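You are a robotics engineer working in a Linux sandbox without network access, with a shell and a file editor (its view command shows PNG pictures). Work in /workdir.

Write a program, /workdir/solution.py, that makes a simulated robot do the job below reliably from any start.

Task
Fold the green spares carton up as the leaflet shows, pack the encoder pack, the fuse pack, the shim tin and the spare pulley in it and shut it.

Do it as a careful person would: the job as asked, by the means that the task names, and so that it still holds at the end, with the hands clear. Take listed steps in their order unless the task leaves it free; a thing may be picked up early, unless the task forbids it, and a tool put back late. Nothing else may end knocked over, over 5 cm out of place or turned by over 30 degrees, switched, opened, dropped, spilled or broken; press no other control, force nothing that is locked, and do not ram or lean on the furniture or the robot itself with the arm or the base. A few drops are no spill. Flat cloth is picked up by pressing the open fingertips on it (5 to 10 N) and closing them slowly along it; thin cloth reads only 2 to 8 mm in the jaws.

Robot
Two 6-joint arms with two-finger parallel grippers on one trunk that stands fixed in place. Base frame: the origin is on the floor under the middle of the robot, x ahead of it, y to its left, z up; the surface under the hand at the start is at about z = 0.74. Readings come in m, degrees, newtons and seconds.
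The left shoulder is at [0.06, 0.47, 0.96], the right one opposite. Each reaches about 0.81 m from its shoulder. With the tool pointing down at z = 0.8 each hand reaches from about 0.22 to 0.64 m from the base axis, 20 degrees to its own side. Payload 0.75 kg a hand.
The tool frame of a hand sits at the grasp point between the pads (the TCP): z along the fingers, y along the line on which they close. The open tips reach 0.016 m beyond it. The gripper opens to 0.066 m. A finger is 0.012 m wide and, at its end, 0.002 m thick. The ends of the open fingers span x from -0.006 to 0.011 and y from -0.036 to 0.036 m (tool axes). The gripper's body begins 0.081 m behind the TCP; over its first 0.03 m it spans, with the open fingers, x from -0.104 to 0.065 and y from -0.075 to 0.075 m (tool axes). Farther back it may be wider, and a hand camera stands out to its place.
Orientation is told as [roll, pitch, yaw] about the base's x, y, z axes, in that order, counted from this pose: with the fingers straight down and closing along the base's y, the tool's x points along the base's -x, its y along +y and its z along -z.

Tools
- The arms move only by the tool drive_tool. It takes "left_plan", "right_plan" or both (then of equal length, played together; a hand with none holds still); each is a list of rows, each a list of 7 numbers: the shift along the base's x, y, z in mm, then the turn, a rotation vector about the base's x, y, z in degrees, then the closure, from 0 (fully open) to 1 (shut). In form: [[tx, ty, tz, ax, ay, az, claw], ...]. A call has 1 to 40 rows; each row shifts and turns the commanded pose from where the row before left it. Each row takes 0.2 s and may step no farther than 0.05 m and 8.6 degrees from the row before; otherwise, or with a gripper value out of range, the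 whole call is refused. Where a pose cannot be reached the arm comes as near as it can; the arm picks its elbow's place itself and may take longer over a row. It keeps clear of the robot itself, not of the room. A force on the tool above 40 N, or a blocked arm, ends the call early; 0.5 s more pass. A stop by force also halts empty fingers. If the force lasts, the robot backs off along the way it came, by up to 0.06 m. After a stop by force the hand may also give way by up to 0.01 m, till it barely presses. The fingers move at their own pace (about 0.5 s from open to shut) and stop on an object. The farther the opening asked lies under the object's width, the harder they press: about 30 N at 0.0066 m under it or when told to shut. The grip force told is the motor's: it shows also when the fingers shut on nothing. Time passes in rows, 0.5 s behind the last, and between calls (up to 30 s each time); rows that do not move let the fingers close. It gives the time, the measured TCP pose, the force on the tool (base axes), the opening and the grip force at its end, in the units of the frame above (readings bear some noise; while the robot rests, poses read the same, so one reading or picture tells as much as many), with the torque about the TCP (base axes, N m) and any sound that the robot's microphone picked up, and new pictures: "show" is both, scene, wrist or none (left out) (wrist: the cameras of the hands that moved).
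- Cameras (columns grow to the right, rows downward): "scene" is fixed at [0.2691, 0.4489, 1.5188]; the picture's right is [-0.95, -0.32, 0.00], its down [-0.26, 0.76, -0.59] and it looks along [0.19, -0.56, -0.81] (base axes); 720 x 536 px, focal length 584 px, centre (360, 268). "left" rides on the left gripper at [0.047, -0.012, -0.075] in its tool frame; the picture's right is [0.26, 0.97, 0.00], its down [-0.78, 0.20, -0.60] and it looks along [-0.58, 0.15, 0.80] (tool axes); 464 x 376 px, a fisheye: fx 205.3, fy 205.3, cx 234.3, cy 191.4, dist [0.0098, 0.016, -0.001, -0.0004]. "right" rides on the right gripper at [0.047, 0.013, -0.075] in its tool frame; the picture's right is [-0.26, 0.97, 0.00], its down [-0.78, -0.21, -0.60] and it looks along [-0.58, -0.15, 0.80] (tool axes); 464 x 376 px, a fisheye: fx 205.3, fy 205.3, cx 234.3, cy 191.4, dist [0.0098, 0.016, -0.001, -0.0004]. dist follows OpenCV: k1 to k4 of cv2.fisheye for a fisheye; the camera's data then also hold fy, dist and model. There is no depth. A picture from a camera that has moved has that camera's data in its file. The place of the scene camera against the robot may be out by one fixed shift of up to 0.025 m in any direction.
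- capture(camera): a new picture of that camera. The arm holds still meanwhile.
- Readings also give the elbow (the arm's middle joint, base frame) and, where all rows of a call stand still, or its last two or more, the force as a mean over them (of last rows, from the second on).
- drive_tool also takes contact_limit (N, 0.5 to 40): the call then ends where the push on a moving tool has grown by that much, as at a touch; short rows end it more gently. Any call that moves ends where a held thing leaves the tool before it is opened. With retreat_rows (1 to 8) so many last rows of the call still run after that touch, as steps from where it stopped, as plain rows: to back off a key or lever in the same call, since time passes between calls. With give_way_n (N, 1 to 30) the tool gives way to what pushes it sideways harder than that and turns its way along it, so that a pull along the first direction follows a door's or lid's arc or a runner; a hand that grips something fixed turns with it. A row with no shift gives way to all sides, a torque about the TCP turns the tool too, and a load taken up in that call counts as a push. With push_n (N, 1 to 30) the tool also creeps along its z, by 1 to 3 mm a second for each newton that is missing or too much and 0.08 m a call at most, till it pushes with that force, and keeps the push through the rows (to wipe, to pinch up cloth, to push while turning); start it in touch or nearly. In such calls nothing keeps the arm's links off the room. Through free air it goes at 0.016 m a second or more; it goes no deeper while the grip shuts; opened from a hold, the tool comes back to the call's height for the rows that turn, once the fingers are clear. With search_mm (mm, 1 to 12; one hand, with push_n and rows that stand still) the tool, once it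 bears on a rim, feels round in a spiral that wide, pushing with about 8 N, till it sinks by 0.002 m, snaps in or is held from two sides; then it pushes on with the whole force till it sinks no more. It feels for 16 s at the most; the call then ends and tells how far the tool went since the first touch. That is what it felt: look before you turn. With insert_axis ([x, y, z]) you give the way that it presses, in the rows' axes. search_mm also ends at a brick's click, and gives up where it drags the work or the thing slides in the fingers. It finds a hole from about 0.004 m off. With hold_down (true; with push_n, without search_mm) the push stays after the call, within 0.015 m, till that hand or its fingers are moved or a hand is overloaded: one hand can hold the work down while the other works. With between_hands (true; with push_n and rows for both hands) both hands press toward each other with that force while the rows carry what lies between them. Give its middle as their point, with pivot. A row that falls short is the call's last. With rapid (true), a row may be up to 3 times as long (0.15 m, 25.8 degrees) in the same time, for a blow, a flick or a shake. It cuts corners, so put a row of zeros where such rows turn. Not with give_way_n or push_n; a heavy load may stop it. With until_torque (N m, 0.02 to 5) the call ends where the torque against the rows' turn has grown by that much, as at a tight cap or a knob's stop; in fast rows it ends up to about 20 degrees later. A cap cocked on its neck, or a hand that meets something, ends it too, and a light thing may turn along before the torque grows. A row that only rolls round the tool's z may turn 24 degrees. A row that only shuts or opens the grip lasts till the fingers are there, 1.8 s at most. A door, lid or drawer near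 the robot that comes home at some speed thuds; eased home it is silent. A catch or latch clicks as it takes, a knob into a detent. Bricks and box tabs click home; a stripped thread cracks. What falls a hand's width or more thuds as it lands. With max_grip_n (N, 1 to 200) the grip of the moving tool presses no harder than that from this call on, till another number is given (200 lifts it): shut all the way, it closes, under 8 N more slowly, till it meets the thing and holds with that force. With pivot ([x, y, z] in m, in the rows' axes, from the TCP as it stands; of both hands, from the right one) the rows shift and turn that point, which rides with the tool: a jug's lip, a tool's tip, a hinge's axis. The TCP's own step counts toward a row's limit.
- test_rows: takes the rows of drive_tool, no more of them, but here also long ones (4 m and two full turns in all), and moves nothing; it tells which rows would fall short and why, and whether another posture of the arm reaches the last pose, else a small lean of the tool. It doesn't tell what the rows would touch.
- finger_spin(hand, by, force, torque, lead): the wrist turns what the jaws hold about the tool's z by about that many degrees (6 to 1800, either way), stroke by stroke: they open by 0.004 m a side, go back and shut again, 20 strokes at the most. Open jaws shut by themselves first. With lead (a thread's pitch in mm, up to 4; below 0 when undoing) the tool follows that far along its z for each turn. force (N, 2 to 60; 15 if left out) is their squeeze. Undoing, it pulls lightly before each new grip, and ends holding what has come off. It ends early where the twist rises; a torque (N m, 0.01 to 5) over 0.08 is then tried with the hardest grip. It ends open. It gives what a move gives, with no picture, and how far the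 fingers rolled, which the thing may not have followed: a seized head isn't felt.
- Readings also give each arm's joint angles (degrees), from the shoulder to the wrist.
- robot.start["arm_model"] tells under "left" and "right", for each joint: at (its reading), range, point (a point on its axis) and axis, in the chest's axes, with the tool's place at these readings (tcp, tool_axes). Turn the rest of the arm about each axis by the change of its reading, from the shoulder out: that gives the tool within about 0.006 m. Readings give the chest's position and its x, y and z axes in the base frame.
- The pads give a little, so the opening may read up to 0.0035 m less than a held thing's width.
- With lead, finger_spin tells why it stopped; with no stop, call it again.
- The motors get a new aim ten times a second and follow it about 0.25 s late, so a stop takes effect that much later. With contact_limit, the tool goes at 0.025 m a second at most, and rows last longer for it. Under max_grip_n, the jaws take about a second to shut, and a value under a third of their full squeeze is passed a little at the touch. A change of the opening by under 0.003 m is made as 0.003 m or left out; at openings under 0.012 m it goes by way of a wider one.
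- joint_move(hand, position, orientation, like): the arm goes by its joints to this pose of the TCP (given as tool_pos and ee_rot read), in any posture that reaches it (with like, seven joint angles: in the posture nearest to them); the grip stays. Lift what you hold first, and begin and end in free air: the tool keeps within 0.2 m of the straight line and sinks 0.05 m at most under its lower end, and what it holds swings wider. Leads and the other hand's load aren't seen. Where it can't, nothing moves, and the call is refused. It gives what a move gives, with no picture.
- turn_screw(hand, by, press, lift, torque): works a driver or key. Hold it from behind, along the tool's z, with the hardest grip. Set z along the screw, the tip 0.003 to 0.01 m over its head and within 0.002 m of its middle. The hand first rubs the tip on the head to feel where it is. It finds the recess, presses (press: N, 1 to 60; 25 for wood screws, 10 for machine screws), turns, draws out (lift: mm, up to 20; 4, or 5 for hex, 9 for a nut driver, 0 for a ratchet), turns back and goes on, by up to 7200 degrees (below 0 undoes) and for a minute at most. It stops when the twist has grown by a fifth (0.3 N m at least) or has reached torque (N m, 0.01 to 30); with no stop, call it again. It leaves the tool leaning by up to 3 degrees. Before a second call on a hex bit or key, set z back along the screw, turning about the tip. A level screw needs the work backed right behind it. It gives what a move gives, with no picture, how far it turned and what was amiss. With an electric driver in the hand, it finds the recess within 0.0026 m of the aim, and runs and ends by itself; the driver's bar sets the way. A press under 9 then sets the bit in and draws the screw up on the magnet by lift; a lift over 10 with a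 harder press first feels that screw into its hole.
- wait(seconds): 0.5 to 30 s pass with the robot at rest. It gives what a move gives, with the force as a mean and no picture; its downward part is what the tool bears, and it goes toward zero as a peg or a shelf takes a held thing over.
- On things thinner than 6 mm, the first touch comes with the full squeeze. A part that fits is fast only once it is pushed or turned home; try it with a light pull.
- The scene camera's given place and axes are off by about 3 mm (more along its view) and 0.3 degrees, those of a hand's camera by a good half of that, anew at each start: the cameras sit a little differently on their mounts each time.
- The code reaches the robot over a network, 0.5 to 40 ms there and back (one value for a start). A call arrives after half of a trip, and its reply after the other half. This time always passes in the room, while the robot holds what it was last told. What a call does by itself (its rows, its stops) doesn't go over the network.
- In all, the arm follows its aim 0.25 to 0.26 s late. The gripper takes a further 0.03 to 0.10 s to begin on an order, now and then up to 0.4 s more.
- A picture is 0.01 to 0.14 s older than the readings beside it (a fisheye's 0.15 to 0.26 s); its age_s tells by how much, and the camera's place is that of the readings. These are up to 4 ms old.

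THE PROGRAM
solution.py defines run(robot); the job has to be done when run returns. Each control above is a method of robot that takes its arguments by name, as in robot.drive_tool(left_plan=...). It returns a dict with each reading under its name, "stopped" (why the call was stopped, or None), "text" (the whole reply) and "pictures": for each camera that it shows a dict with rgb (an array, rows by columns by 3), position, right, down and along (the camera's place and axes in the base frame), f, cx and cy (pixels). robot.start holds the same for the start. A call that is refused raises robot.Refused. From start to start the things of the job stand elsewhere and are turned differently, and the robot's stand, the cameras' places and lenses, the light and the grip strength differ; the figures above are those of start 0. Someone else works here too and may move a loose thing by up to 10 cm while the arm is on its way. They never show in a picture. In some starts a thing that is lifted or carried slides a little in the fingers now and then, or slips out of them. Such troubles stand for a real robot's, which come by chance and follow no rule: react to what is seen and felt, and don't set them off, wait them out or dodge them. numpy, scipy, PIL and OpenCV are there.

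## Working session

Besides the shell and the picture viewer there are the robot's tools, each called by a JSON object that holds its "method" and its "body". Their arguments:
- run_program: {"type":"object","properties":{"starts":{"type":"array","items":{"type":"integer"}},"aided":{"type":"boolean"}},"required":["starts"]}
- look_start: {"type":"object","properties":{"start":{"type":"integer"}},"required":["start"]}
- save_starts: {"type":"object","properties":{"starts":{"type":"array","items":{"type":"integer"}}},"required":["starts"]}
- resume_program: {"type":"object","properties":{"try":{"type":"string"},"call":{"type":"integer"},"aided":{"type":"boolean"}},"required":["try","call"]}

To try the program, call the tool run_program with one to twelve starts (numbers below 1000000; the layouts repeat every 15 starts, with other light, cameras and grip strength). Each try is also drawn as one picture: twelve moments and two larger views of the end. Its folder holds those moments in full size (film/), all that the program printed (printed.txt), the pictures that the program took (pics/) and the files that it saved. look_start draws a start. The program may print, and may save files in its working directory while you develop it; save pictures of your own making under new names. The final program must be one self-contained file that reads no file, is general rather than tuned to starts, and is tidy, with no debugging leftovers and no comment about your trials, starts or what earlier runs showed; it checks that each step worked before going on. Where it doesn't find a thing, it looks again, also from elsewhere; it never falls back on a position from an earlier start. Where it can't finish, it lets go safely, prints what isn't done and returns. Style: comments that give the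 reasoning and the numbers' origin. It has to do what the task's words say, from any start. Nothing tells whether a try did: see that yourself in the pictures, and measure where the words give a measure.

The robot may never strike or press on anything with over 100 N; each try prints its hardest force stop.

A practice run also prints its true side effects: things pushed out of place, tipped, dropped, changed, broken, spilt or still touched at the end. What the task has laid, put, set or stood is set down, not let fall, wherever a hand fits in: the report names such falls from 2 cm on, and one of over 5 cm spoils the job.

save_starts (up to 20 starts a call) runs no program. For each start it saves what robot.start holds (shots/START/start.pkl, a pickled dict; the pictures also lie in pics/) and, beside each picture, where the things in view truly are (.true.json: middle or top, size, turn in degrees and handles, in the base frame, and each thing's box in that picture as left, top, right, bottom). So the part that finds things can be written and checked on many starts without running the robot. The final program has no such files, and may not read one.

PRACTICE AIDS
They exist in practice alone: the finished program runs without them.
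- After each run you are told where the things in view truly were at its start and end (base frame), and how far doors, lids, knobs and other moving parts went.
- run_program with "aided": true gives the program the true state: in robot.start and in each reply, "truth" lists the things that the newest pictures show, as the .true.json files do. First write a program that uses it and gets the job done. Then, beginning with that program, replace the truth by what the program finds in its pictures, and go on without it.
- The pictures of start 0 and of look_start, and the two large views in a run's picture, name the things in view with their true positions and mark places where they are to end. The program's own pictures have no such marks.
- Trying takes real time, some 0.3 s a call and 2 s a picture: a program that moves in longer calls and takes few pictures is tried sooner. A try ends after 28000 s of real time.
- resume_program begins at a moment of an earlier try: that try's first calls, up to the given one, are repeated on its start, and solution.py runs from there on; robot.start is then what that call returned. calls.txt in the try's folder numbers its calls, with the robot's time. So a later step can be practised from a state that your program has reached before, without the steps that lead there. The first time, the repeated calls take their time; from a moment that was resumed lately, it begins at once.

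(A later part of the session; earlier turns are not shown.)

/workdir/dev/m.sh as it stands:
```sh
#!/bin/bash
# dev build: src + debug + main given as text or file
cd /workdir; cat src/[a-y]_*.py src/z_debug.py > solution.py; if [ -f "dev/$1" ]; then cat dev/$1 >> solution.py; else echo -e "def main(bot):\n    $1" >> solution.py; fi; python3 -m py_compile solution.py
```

```bash
cd /workdir; cat src/a_model.py src/b_vision.py | cut -c1-170
```

```text
"""Folds the green spares carton up, packs the four spares in it and shuts it.

Units are mm, degrees and newtons. Work on the carton is planned in its own frame: the
origin is on the table under the middle of the base, u points to the lid, v to the left
and z up. Whatever is done on both sides is written for the left and mirrored.

The arms are soft, their readings are some mm off and their force readings are mostly
friction. So a hand looks at the carton before it touches it, from the attitude it will
work in, and forces are set through the joints' stiffness instead of being read.
"""
from collections import namedtuple
from contextlib import suppress
from functools import partial
from itertools import product, takewhile

import cv2
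import numpy as np
from scipy.spatial.transform import Rotation

TABLE = 740.  # height of the table top, from the task
CARD = 3.     # thickness of the card


class Trouble(Exception):
    """A step has not worked; the text says what was seen or felt."""


# ---------------------------------------------------------------- geometry

def V(*a):
    return np.array(a, float)


def sind(a):
    return np.sin(np.radians(a))


def cosd(a):
    return np.cos(np.radians(a))


def norm(a):
    return np.linalg.norm(a, axis=-1)


def turn(vector):
    """Rotation matrix of a rotation vector."""
    v = np.radians(np.array(vector, float))
    a = np.sqrt(v @ v)
    if a < 1e-12:
        return np.eye(3)
    x, y, z = v / a
    K = np.array([[0, -z, y], [z, 0, -x], [-y, x, 0]])
    return np.eye(3) + np.sin(a) * K + (1 - np.cos(a)) * K @ K


def rotvec(R):
    return np.degrees(Rotation.from_matrix(R).as_rotvec())


def rx(a):
    return turn((a, 0, 0))


def ry(a):
    return turn((0, a, 0))


def rz(a):
    return turn((0, 0, a))


def lean_and_yaw(R):
    """A rotation as a turn about z followed by a lean; the four numbers blend without wrapping."""
    yaw = np.degrees(np.arctan2(R[1, 0] - R[0, 1], R[0, 0] + R[1, 1]))
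    return np.r_[rotvec(R @ rz(-yaw)), yaw]


def wrap(a, period=360):
    return (a + period / 2) % period - period / 2


UP = V(0, 0, 1)


# ---------------------------------------------------------------- the carton

def mirrored(outline):
    return [(u, -v) for u, v in outline][::-1]


def symmetric(half):
    return half + mirrored(half)


# The blank's outline and creases, measured in wrist pictures of it lying flat.
SIDE = [(-58.2, 91.5), (58.2, 91.5), (58.2, 135.3), (-58.2, 135.3)]
FRONT_EAR = [(-58.2, 94.6), (-58.2, 133.3), (-95, 133.3), (-114.2, 124.3), (-114.2, 94.6)]
BACK_EAR = [(58.2, 94.6), (108.2, 94.6), (108.2, 124.3), (90, 133.3), (58.2, 133.3)]
WING = [(110.5, 87.3), (210.9, 87.3), (197.3, 123.5), (149.5, 123.5), (135, 116.2),
        (122, 107.3), (114, 98.3)]
INNER = [(-152.8, 32), (-156.1, 34), (-156.1, 68), (-152.8, 70), (-152.8, 87.7), (-111.4, 89.3)]

# Every crease is at 0 degrees in the flat blank and at 90 in the shut carton.
Panel = namedtuple('Panel', 'parent hinge axis outline')
PANELS = {
    'base': Panel(None, None, None, symmetric([(-61.5, 91.5), (61.5, 91.5)])),
    'left side': Panel('base', (0, 91.5), (1, 0), SIDE),
    'right side': Panel('base', (0, -91.5), (-1, 0), mirrored(SIDE)),
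    'left front ear': Panel('left side', (-58.2, 0), (0, 1), FRONT_EAR),
    'right front ear': Panel('right side', (-58.2, 0), (0, 1), mirrored(FRONT_EAR)),
    'left back ear': Panel('left side', (58.2, 0), (0, -1), BACK_EAR),
    'right back ear': Panel('right side', (58.2, 0), (0, -1), mirrored(BACK_EAR)),
    'front wall': Panel('base', (-61.5, 0), (0, 1), symmetric([(-104.5, 93), (-61.5, 93)])),
    'wall top': Panel('front wall', (-104.5, 0), (0, 1),
                      symmetric([(-111.4, 89.3), (-104.5, 89.3)])),
    'inner wall': Panel('wall top', (-111.4, 0), (0, 1), symmetric(INNER)),
    'back wall': Panel('base', (61.5, 0), (0, -1), symmetric([(61.5, 91.8), (104.8, 91.8)])),
    'lid': Panel('back wall', (104.8, 0), (0, -1), symmetric([(104.8, 88.7), (218, 88.7)])),
    'left wing': Panel('lid', (0, 87.3), (1, 0), WING),
    'right wing': Panel('lid', (0, -87.3), (-1, 0), mirrored(WING)),
    'tuck': Panel('lid', (218, 0), (0, -1), symmetric([(218, 83.2), (252.8, 72)])),
}
NAMES = list(PANELS)
CREASES = NAMES[1:]


def placed(angles):
    """Rotation and shift that take each panel from the flat blank to its folded place."""
    out = {'base': (np.eye(3), np.zeros(3))}
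    for name in CREASES:
        panel = PANELS[name]
        R, t = out[panel.parent]
        hinge = V(*panel.hinge, CARD / 2)
        Q = turn(V(*panel.axis, 0) * angles.get(name, 0))
        out[name] = R @ Q, t + R @ (hinge - Q @ hinge)
    return out


def family(name):
    """Indices of a panel and of all that hang on it."""
    return [NAMES.index(name)] + [i for n in CREASES if PANELS[n].parent == name
                                  for i in family(n)]


def draw_blank():
    """Map of the flat blank in half millimetres, holding each panel's index."""
    labels = np.full((600, 900), -1, 'i2')
    for i in reversed(range(len(NAMES))):
        mask = np.zeros(labels.shape, 'u1')
        corners = (np.array(PANELS[NAMES[i]].outline) + [180, 150]) * 32
        cv2.fillPoly(mask, [np.round(corners).astype('i4')], 1, shift=4)
        labels[mask > 0] = i
    return labels


LABELS = draw_blank()


def panel_at(uv):
    k = np.round((uv + [180, 150]) * 2).clip(0, [899, 599]).astype(int)
    return LABELS[k[..., 1], k[..., 0]]


def panel_edges():
    """Points every 3 mm round each panel: their places, their outward normals, their panels
    and the crease they lie on (0 for a cut edge)."""
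    found = []
    for i, name in enumerate(NAMES):
        a = np.array(PANELS[name].outline, float)
        b = np.roll(a, -1, 0)
        sense = np.sign(np.sum(a[:, 0] * b[:, 1] - a[:, 1] * b[:, 0]))
        for A, B in zip(a, b):
            along = (B - A) / norm(B - A)
            out = V(along[1], -along[0]) * sense
            for s in np.arange(2.5, norm(B - A) - 2, 3):
                beyond = panel_at(A + along * s + 0.9 * out)
                found.append((*(A + along * s), *out, 0, i, 0 if beyond < 0 else max(i, beyond)))
    for v in np.r_[35:68:3, -35:-68:-3]:  # the two slots in the base
        found += [(-57.7, v, 1, 0, 0, 0, 0), (-53, v, -1, 0, 0, 0, 0)]
    found = np.array(found)
    return found[:, :2], found[:, 2:5], *found[:, 5:].T.astype(int)


def dense(outline):
    """An outline in short pieces, for a fisheye bends long ones."""
    corners = np.c_[outline, np.zeros(len(outline))]
    return np.vstack([np.linspace(a, b, int(norm(b - a) / 8) + 1, endpoint=False)
                      for a, b in zip(corners, np.roll(corners, -1, 0))])


EDGE_AT, EDGE_OUT, EDGE_PANEL, EDGE_CREASE = panel_edges()
OUTLINES = [dense(panel.outline) for panel in PANELS.values()]


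class Carton:
    """Where the carton stands (x, y, yaw) and how far each crease is folded."""

    def __init__(self, pose, angles=None):
        self.pose = np.array(pose, float)
        self.angles = dict(angles or dict.fromkeys(CREASES, 0.))

    def copy(self):
        return Carton(self.pose, self.angles)

    def panels(self):
        """All panels' rotations and shifts in the base frame."""
        R, t = (np.array(a) for a in zip(*placed(self.angles).values()))
        Q = rz(self.pose[2])
        return Q @ R, t @ Q.T + V(*self.pose[:2], TABLE)


# ---------------------------------------------------------------- seeing the carton

def project(cam, points):
    """Pixels of base-frame points in a wrist camera (OpenCV's fisheye model)."""
    x, y, z = np.moveaxis((points - cam['at']) @ cam['axes'], -1, 0)
    r = np.hypot(x, y) + 1e-9
    t = np.arctan2(r, z)
    t2, k = np.minimum(t * t, 3), cam['dist']
    s = t * (1 + t2 * (k[0] + t2 * (k[1] + t2 * (k[2] + t2 * k[3])))) / r
    return np.stack([x * s * cam['f'] + cam['cx'], y * s * cam['fy'] + cam['cy']], -1)


def sample(image, pixels):
    """An image's values at any array of pixels; 0 outside it."""
    flat = pixels.reshape(-1, 2).astype('f4')
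    grid = np.resize(flat, (len(flat) // 1000 + 1, 1000, 2))
    out = cv2.remap(image, grid, None, cv2.INTER_LINEAR)
    return out.reshape(-1, *image.shape[2:])[:len(flat)].reshape(*pixels.shape[:-1], *image.shape[2:])


def square(size):
    return np.ones((size, size), 'u1')


class View:
    """A wrist picture. `fix` is the shift and turn (about the TCP) from where the hand is
    read to where it truly is; `trust` is how far off that may be."""

    def __init__(self, picture, tcp, mount=0, fix=(0,) * 6, trust=(5, 5, 5, 3, 3, 3)):
        self.picture, self.tcp, self.mount = picture, tcp, mount
        self.guess, self.fix, self.trust = V(*fix), V(*fix), V(*trust)
        self.rgb = cv2.GaussianBlur(picture['rgb'].astype('f4'), (0, 0), 0.8)
        r, g, b = cv2.split(self.rgb)
        self.bright = r + g + b
        # The table has more red than green and the card more green than red, in any light.
        self.contrast = g - r
        green = self.contrast / (self.bright + 30)
        level = np.median(green[green > 0.06]) if (green > 0.06).sum() > 200 else 0.15
        self.green = green / np.float32(level)
        # The arms are dark and colourless; what they cover tells nothing.
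        self.warm = (r - b) / (self.bright + 30)
        shade = self.bright / np.percentile(self.bright, 80)
        self.dark = ((self.green < 0.35) & (shade < np.where(self.warm < 0.13, 0.55, 0.3))).astype('u1')
        covered = cv2.dilate(cv2.morphologyEx(self.dark, cv2.MORPH_OPEN, square(5)), square(7))
        self.free = np.pad(1 - covered[3:-3, 3:-3], 3).astype('f4')

    def hide(self, corners):
        """Leaves out what lies behind a convex thing."""
        cv2.fillConvexPoly(self.free, cv2.convexHull(project(self.camera(), corners).astype('i4')), 0)

    def camera(self):
        p, R = self.picture, turn(self.fix[3:])
        at = self.tcp + self.fix[:3] + R @ (p['position'] * 1000 + self.mount - self.tcp)
        return dict(p, at=at, axes=R @ np.c_[p['right'], p['down'], p['along']])


def cast(R, t, eye, points):
    """How far along each ray from the eye to a point (1 = at it) the first panel lies."""
    nearest = np.full(len(points), np.inf)
    for i in range(len(NAMES)):
        e, d = R[i].T @ (eye - t[i]), (points - eye) @ R[i]
        for face in (0, CARD):
            s = (face - e[2]) / (d[:, 2] + 1e-9)
            hit = (s > 0) & (s < nearest) & (panel_at(e[:2] + s[:, None] * d[:, :2]) == i)
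            nearest[hit] = s[hit]
    return nearest


Edges = namedtuple('Edges', 'flat panel pixel normal weight')


def visible_edges(carton, view, panels=range(len(NAMES))):
    """The edge points that should show in a view as green against something else."""
    (R, t), cam = carton.panels(), view.camera()
    folded = [i for i in panels if carton.angles.get(NAMES[i], 90) > 30]  # with 0, for cut edges
    eye, k = cam['at'], np.isin(EDGE_PANEL, panels) & np.isin(EDGE_CREASE, folded)
    if carton.angles['inner wall'] > 30:  # the slots are filled
        k &= (EDGE_PANEL > 0) | (EDGE_CREASE > 0) | (abs(EDGE_AT[:, 1]) > 80) | (EDGE_AT[:, 0] > 0)
    i = EDGE_PANEL[k]
    upper = (np.sum(R[:, :, 2] * (eye - t), 1) > CARD / 2)[i]  # the face turned to the eye
    flat = np.c_[EDGE_AT[k], CARD * upper]
    P = np.einsum('nij,nj->ni', R[i], flat) + t[i]
    out = np.einsum('nij,nj->ni', R[i], EDGE_OUT[k])
    face = R[i][:, :, 2] * np.where(upper, 1, -1)[:, None]
    along, pixel = np.cross(out, face), project(cam, P)
    tangent = project(cam, P + along) - pixel
    length = norm(tangent) + 1e-9
    normal = tangent[:, ::-1] * [1, -1] / length[:, None]
    breadth = np.sum((pixel - project(cam, P - out)) * normal, 1)
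    normal *= np.sign(breadth)[:, None]
    cut_shows = np.sum((project(cam, P - CARD * face) - pixel) * normal, 1) > 1  # it is brown
    cut_shows &= EDGE_CREASE[k] == 0
    distance = norm(P - eye)
    scale = distance / cam['f']
    past = np.cross(along, P - eye)
    past *= (np.sign(np.sum(past * out, 1)) / norm(past) * (1.5 * scale + 0.5))[:, None]
    ok = (((1 - cast(R, t, eye, P - 1.2 * out)) * distance < 2) & (abs(breadth) * scale > 0.12)
          & (np.isinf(cast(R, t, eye, P + past)) | cut_shows) & (sample(view.free, pixel) > 0.99))
    return Edges(flat[ok], i[ok], pixel[ok], normal[ok], np.minimum(1.5 * length[ok], 1))


def profile(view, edges, reach):
    """Across each edge point, every half pixel: how surely (0 to 1) and how sharply the
    green ends there, and the offsets."""
    offsets = np.arange(-reach - 2, reach + 2.01, 0.5)
    line = edges.pixel[:, None] + edges.normal[:, None] * offsets[:, None]
    green, contrast = sample(view.green, line), sample(view.contrast, line)
    drop = green[:, :-8] - green[:, 8:]
    ok = (green[:, :-8] > 0.5) & (sample(view.free, line)[:, 4:-4] > 0.99)
    sharp = (contrast[:, 2:-6] - contrast[:, 6:-2]) * ok * (drop > 0.3)
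    return np.clip(1.5 * drop, 0, 1) * ok, sharp, offsets[4:-4]


def support(carton, view):
    """Weight of the edge points that should show, and of those that do."""
    edges = visible_edges(carton, view)
    return edges.weight.sum(), edges.weight @ profile(view, edges, 2)[0].max(1)


def peaks(values, offsets):
    """Place of each row's highest value, between the samples, and that value."""
    k = values.argmax(1).clip(1, len(offsets) - 2)
    a, b, c = (values[np.arange(len(k)), k + j] for j in (-1, 0, 1))
    inside = values.argmax(1) == k
    step = np.clip(0.5 * (a - c) / np.minimum(a - 2 * b + c, -1e-3), -0.5, 0.5)
    return offsets[k] + step * (offsets[1] - offsets[0]), b * inside


def solve(misses, x, guess, trust, weight, reach):
    """Robust least squares on misses(x), in pixels, with a prior on x."""
    r = misses(x)
    J = np.stack([(r - misses(x + 0.01 * d)) / 0.01 for d in np.eye(len(x))], 1)
    for power in (1, 1, 2, 2):
        w = weight / (1 + (r / (0.3 * reach)) ** 2) ** power / (2 * max(1, reach / 4) ** 2)
        H = J.T @ (J * w[:, None]) + np.diag(trust ** -2.)
        x = x + np.linalg.solve(H, J.T @ (w * r) - (x - guess) / trust ** 2)
        r = misses(x)
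    return x


def fit(carton, view, guess, pose_trust, angle_trust, reaches, leave_out=()):
    """Moves the carton's pose, the given creases and the view's fix till the edges match."""
    names = list(angle_trust)
    panels = [i for i in range(len(NAMES)) if i not in leave_out]
    x = np.r_[carton.pose, view.fix, [carton.angles[n] for n in names]]
    x0 = np.r_[guess.pose, view.guess, [guess.angles[n] for n in names]]
    trust = np.r_[pose_trust, view.trust, list(angle_trust.values())]
    for reach in reaches:
        edges = visible_edges(carton, view, panels)
        _, sharp, offsets = profile(view, edges, reach)
        shift, height = peaks(sharp * np.exp(-0.5 * (offsets / (reach + 1)) ** 2 * (reach > 4)), offsets)
        found = edges.pixel + edges.normal * shift[:, None]

        def misses(x):
            carton.pose, view.fix = x[:3], x[3:9]
            carton.angles.update(zip(names, x[9:]))
            R, t = carton.panels()
            P = np.einsum('nij,nj->ni', R[edges.panel], edges.flat) + t[edges.panel]
            return np.sum((found - project(view.camera(), P)) * edges.normal, 1)

        x = solve(misses, x, x0, trust, edges.weight * (height > 4), reach)


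def draw(carton, view):
    """Where the model has green in a view: on the panels, but not on their brown cut edges."""
    (R, t), cam = carton.panels(), view.camera()
    image = np.zeros(view.green.shape, 'u1')

    def pixels(points):
        return np.round(project(cam, points) * 8).astype('i4')

    for i, outline in enumerate(OUTLINES):
        for face in (0, CARD):
            cv2.fillPoly(image, [pixels((outline + face * UP) @ R[i].T + t[i])], 1, shift=3)
    middle = np.einsum('nij,nj->ni', R[EDGE_PANEL], np.c_[EDGE_AT, 0 * EDGE_PANEL + CARD / 2]) + t[EDGE_PANEL]
    out, face = np.einsum('nij,nj->ni', R[EDGE_PANEL], EDGE_OUT), R[EDGE_PANEL, :, 2]
    shows = ((np.sum(out * (cam['at'] - middle), 1) > 0.3 * norm(cam['at'] - middle))
             & (cast(R, t, cam['at'], middle + out) > 1) & (EDGE_CREASE == 0))
    corners = [middle + 1.5 * a * np.cross(out, face) + 1.2 * b * face for a, b in ((1, 1), (1, -1), (-1, -1), (-1, 1))]
    for patch in pixels(np.stack(corners, 1)[shows]):
        cv2.fillConvexPoly(image, patch, 0, shift=3)
    return image


def scan(carton, view, name, low, high):
    """Sets a crease to the angle between low and high that the picture bears out best. It
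    leaves the expected angle only for more than a pixel of evidence to the degree."""
    trial, seen = carton.copy(), (2 * view.green.clip(0, 1) - 1) * view.free

    def score(angle):
        trial.angles[name] = angle
        return np.sum(draw(trial, view) * seen) - abs(angle - carton.angles[name])

    rough = max(np.arange(low, high + 0.1, 2.5), key=score)
    carton.angles[name] = max(rough + V(-1, 0, 1), key=score)


def search(carton, views, spans):
    """Coarse search for the carton within spans (x, y, yaw) of its pose: seen from where
    the cameras are, its panels have to be green and a band of table round it must not be."""
    folded = placed(carton.angles)
    grid = np.mgrid[-176:260:14, -147:148:14].reshape(2, -1).T.astype(float)
    on = np.array([folded[NAMES[i]][0] @ V(*p, CARD) + folded[NAMES[i]][1]
                   for p, i in zip(grid, panel_at(grid)) if i >= 0])
    gap = norm(grid[:, None] - on[:, :2]).min(1)
    off = np.c_[grid, 0 * gap][(gap > 12) & (gap < 32)]
    points, sign = np.r_[on, off], np.r_[np.ones(len(on)), -np.ones(len(off))]
    images = [(cv2.GaussianBlur((2 * v.green.clip(0, 1) - 1) * v.free, (0, 0), 2), v.camera())
              for v in views]
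    for steps in ((12, 12, 6), (3, 3, 2)):
        xs, ys, yaws = (c + np.arange(-s, s + 1, d) for c, s, d in zip(carton.pose, spans, steps))
        places = np.stack(np.meshgrid(xs, ys, [TABLE]), -1).reshape(-1, 1, 3)
        scores = np.array([sum(sample(image, project(cam, places + points @ rz(yaw).T)) @ sign
                               for image, cam in images) for yaw in yaws])
        i, j = np.unravel_index(scores.argmax(), scores.shape)
        carton.pose, spans = V(*places[j, 0, :2], yaws[i]), steps


def locate(carton, view, pose_trust, unsure=()):
    """The carton as a view shows it, starting from what is known, or None if the picture does
    not bear it out. `unsure` gives the range of each crease that may have changed."""
    found, guess = carton.copy(), carton.copy()
    view.fix = view.guess.copy()
    skipped = [i for name in unsure for i in family(name)]
    bent = {n: 2.5 for n in CREASES if abs(found.angles[n]) > 1 and NAMES.index(n) not in skipped}
    fit(found, view, guess, pose_trust, bent, (20, 14, 9, 6, 4, 3, 2), skipped)
    if unsure:
        for name in unsure:
            scan(found, view, name, *unsure[name])
            guess.angles[name] = found.angles[name]
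        bent = {n: 2.5 for n in CREASES if abs(found.angles[n]) > 1}
        fit(found, view, guess, pose_trust, bent, (5, 3, 2))
    expected, seen = support(found, view)
    view.match = seen / (expected + 15)
    return found if view.match > 0.5 else None


# The fingers' outline near the tips, measured in wrist pictures: for each straight edge its
# start (y from the jaw), its direction, a way out of the finger and the stretch used.
FINGER_LINES = [
    ((-1.44, 0, 16), (-0.305, 0.07, -1), (-1, 0, 0), range(3, 36, 2)),
    ((8.21, 2, 16), (0.206, 0.412, -1), (1, 1, 0), range(3, 36, 2)),
    ((0, 0, 15.35), (1, 0, 0), (0, 0, 1), range(7)),
]


def finger_edges(width):
    rows = [np.array([V(*start) + V(0, width / 2, 0) + s * V(*along), along, out]) * [1, side, 1]
            for side in (1, -1) for start, along, out, stretch in FINGER_LINES for s in stretch]
    return np.moveaxis(rows, 1, 0)


def mount_error(view, R, width):
    """How far (tool axes) a wrist camera sits from its given place, by its own fingertips."""
    cam = view.camera()
    at, along, out = (a @ R.T for a in finger_edges(width))
    at, x = at + view.tcp, np.zeros(3)
    for reach in (10, 6, 3, 2):
        pixel = project(cam, at - R @ x)
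        normal = (project(cam, at - R @ x + along) - pixel)[:, ::-1] * [1, -1]
        normal *= (np.sign(np.sum((project(cam, at - R @ x + out) - pixel) * normal, 1)) / norm(normal))[:, None]
        offsets = np.arange(-reach - 1, reach + 1.01, 0.5)
        bright = sample(view.bright, pixel[:, None] + normal[:, None] * offsets[:, None])
        shift, height = peaks(bright[:, 4:] - bright[:, :-4], offsets[2:-2])
        found = pixel + normal * shift[:, None]
        x = solve(lambda x: np.sum((found - project(cam, at - R @ x)) * normal, 1),
                  x, np.zeros(3), np.full(3, 2.), height > 25, reach)
    return x
```

```bash
cd /workdir; cat src/c_items.py; sed -n 318,335p src/d_arm.py; cat dev/s.sh dev/o.sh; cat /tmp/t.py
```

```text
# ---------------------------------------------------------------- seeing the spares

# Length, width and height, measured in the pictures; what is as long as wide is round.
ITEMS = {'encoder pack': (54, 38, 18), 'fuse pack': (50, 34, 18),
         'shim tin': (40, 40, 18), 'spare pulley': (39, 39, 17)}

# The part of the table that the arms work on, as a map with a cell every CELL mm.
CELL = 1.5
MAP = np.moveaxis(np.mgrid[200:710:CELL, -460:460:CELL], 0, -1)


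def cell(xy):
    k = np.round((np.asarray(xy)[..., :2] - MAP[0, 0]) / CELL).astype(int).clip(0, np.array(MAP.shape[:2]) - 1)
    return k[..., 0], k[..., 1]


def disc(diameter):
    return cv2.getStructuringElement(cv2.MORPH_ELLIPSE, (int(diameter / CELL) | 1,) * 2)


def colours(view):
    """Masks of each item's colour, of what is 'flat' (table or card) and of what is 'seen' (not
    behind an arm). Colours are taken against the table's, which takes out the camera's cast."""
    r, g, b = cv2.split(view.rgb)
    red, yellow = (r - g) / (view.bright + 15), (g - b) / (view.bright + 15)
    wood = (red > 0.02) & (red < 0.13) & (yellow > 0.04) & (yellow < 0.18)
    wood &= view.bright > 0.5 * np.percentile(view.bright, 80)
    if wood.sum() < 500:
        raise Trouble('the table is not in view')
    red, yellow = red - np.median(red[wood]), yellow - np.median(yellow[wood])
    light = view.bright / np.median(view.bright[wood])
    card = (red < -0.12) & (yellow > -0.11) & (view.green > 0.5)
    dark = (light < 0.5) & (abs(red + 0.04) < 0.06) & (yellow > -0.16) & (yellow < -0.02) | (light < 0.15)
    _, parts, sizes, _ = cv2.connectedComponentsWithStats(cv2.morphologyEx(dark.astype('u1'), cv2.MORPH_OPEN, square(3)))
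    arms = (parts > 0) & (sizes[parts, cv2.CC_STAT_AREA] > 12000)  # they join the dark rim
    seen = cv2.dilate(arms.astype('u1'), square(5)) == 0
    return {'encoder pack': (yellow < -0.16) & (red < -0.08),
            'fuse pack': (yellow > 0.09) & (abs(red) < 0.07),
            'shim tin': seen & (light > 0.45) & (yellow < -0.04) & (yellow > -0.15) & (red < -0.02) & ~card,
            'spare pulley': seen & dark & (view.green < 0.25),
            'flat': card | (abs(red) < 0.04) & (abs(yellow) < 0.05) & ~dark,
            'seen': seen}


def from_above(view, mask, z):
    """A mask laid on the map, as if all that it shows lay at height z over the table."""
    pixels = project(view.camera(), np.dstack([MAP, np.full(MAP.shape[:2], TABLE + z)]))
    return (sample(mask.astype('f4'), pixels) > 0.5).astype('u1')


def match_outline(outline, size, eye, top):
    """Place and yaw of the block or drum whose outline, thrown from the eye on the plane of its
    top, is most like a convex outline; and how far they still differ (mm)."""
    length, width, height = size
    angles = np.arange(0, 360, 10)
    ways = np.c_[cosd(angles), sind(angles)]
    reach = (outline @ ways.T).max(0)
    shrink = (eye[2] - top) / (eye[2] - top + height)  # the foot is farther from the eye
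    A, fits = np.c_[ways, np.ones(len(ways))], []
    for yaw in np.arange(0, 180, 2) if length > width else [0]:
        half = ((length * abs(cosd(angles - yaw)) + width * abs(sind(angles - yaw))) / 2
                if length > width else width / 2)
        x = np.r_[outline.mean(0), 0]
        for _ in range(3):
            rim = ways @ x[:2] + half
            miss = reach - x[2] - np.maximum(rim, shrink * rim + (1 - shrink) * ways @ eye[:2])
            x = x + np.linalg.lstsq(A, miss, rcond=None)[0]
        fits.append((np.hypot(miss.std(), x[2] / 2), x[0], x[1], yaw))
    misfit, *pose = min(fits)
    return V(*pose), misfit


def find_item(view, masks, name, near=None, within=np.inf, floor=0):
    """x, y and yaw of an item, or None. Of the patches of its colour the best shaped counts."""
    size = ITEMS[name]
    patch = from_above(view, masks[name], floor + size[2])
    patch = cv2.morphologyEx(patch, cv2.MORPH_OPEN, square(2))
    patch = cv2.morphologyEx(patch, cv2.MORPH_CLOSE, disc(16 if name == 'shim tin' else 7))  # over the print
    best = (3., None)
    for contour in cv2.findContours(patch, cv2.RETR_EXTERNAL, cv2.CHAIN_APPROX_SIMPLE)[0]:
        hull = cv2.convexHull(contour)
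        area = cv2.contourArea(hull)
        if 0.5 < area * CELL ** 2 / (size[0] * size[1]) < 2.2 and cv2.contourArea(contour) > 0.75 * area:
            pose, misfit = match_outline(MAP[hull[:, 0, 1], hull[:, 0, 0]], size, view.camera()['at'],
                                         TABLE + floor + size[2])
            if misfit < best[0] and (near is None or norm(pose[:2] - near[:2]) < within):
                best = misfit, pose
    view.misfit = best[0]
    return best[1]


def footprint(pose, size, grow=0):
    """Points round an item's foot."""
    length, width, _ = size
    a = np.arange(0, 360, 30)
    rim = np.c_[cosd(a), sind(a)]
    rim = (np.sign(rim) if length > width else rim) * (V(length, width) / 2 + grow)
    return pose[:2] + rim @ rz(pose[2])[:2, :2].T


def paint(image, outline):
    rows, columns = cell(outline)
    cv2.fillPoly(image, [np.c_[columns, rows].astype('i4')], 1)


def room_round(taken):
    """Each cell's distance from the nearest one that is taken."""
    return cv2.distanceTransform((taken == 0).astype('u1'), cv2.DIST_L2, 5) * CELL


class Table:
    """Where the items lie and what else stands on the table."""

    def __init__(self):
        self.items, self.packed = {}, {}
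        self.seen, self.flat = np.zeros((2, *MAP.shape[:2]), 'u1')

    def take_in(self, view, side):
        """Adds a view from above by the hand on that side. Returns the items it shows."""
        masks, shown = colours(view), []
        flat = masks['flat'].astype('u1')
        for name, size in ITEMS.items():
            pose = None if name in self.packed else find_item(view, masks, name)
            if pose is None:
                continue
            corners = [(*p, TABLE + z) for p in footprint(pose, size, 5) for z in (0, size[2])]
            cv2.fillConvexPoly(flat, cv2.convexHull(project(view.camera(), np.array(corners)).astype('i4')), 1)
            if side * pose[1] > 0 or name not in self.items:  # a hand judges best what it will pick up
                self.items[name] = pose
            shown.append(name)
        self.seen |= from_above(view, masks['seen'], 0)
        self.flat |= from_above(view, flat & masks['seen'], 0)  # parallax hides a different strip each time
        return shown

    def standing(self):
        """What stands about, without the thin rim of the card."""
        return cv2.morphologyEx(self.seen & (1 - self.flat), cv2.MORPH_OPEN, disc(9))

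    def taken(self, but):
        taken = self.standing()
        for name, pose in self.items.items():
            if name != but:
                paint(taken, footprint(pose, ITEMS[name]))
        return taken

    def edge(self):
        """x of the table's near edge."""
        middle = abs(MAP[0, :, 1]) < 330
        floor = self.standing()[:80, middle].sum(1) > 0.5 * self.seen[:80, middle].sum(1)
        return MAP[np.flatnonzero(np.r_[True, floor])[-1], 0, 0]

        extra = V(*extra) * axes
        for to in way + way[-1:] * again:
            force, at, far = to.force + extra, to.at, ()
            if self.holder:
                at, far = at + self.holder.drift(), [To(force=self.holder.force(force))]
            for last in (False, False, True):
                self.near.q = self.near.joints(self.near.pose)  # friction acts against the way still to go
                try:
                    self.move([To(at, to.R, to.width, force)], far, **options)
                    break
                except Stopped as stop:  # card that slides between the fingers counts as lost
                    if last or 'left the tool' not in str(stop):
                        raise
            extra = np.clip(extra + 0.6 * self.near.spring() @ ((at - self.near.at) * axes) * axes, -9, 9)
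            if self.holder:
                self.holder.brace()
        return extra

#!/bin/bash
# short state log: s.sh RUN [from] [extra regex]
cd /workdir; W=230 dev/o.sh $1 ">>|MARK|FAIL|CRASH|STOP|END|packed|heard|Again${3:+|$3}" "$2" | sed -E 's/ fix\([^)]*\)//; s/(lbe|rbe)=9[0-3] //g; s/(fw|wt|iw)=(8[5-9]|9[0-4])(~[0-9]+)? //g; s/(llw|rlw)=10[23]( |$)//g; s/est None//; s/   >> //' | cut -c1-${W:-170}
#!/bin/bash
# o.sh RUNGLOB [regex] [from-regex]
cd /workdir; for d in $(ls -d runs/$1* | grep -E "^runs/${1%\$}$( [[ $1 =~ start[0-9]+$ ]] && echo \$)"); do echo "== $d"; sed -n "/${3:-.}/,\$p" $d/out.txt | grep -E "${2:-.}" | sed 's/ f(0,0,0)//g; s/-0\b\([,)]\)/0\1/g' | cut -c1-${W:-260}; done
import builtins
exec(open('/workdir/dev/fake.py').read()); print=builtins.print
def snap(*a): pass
for x,y in ((385,0),(395,50)):
  b=fake((x,y,0),{}); b.place=V(x,y,0); print('=====',x,y)
  for k,s in zip(KEYS,STEPS):
    if k in ('aside','out') or k[0]=='p': continue
    if k=='crease': b.table.packed={1:1}; carry(b,DRAWN_IN)
    try: work_from(b,s.side); s.do(b)
    except Trouble as e: print('FAIL',e)
    OUT[:]=[l for l in OUT if 'JOINT' in l or 'hands' in l or 'table' in l or 'platf' in l]
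    print('--',k); report()
```

```bash
cd /workdir; dev/m.sh "job(bot)"
```

```text
(no output)
```

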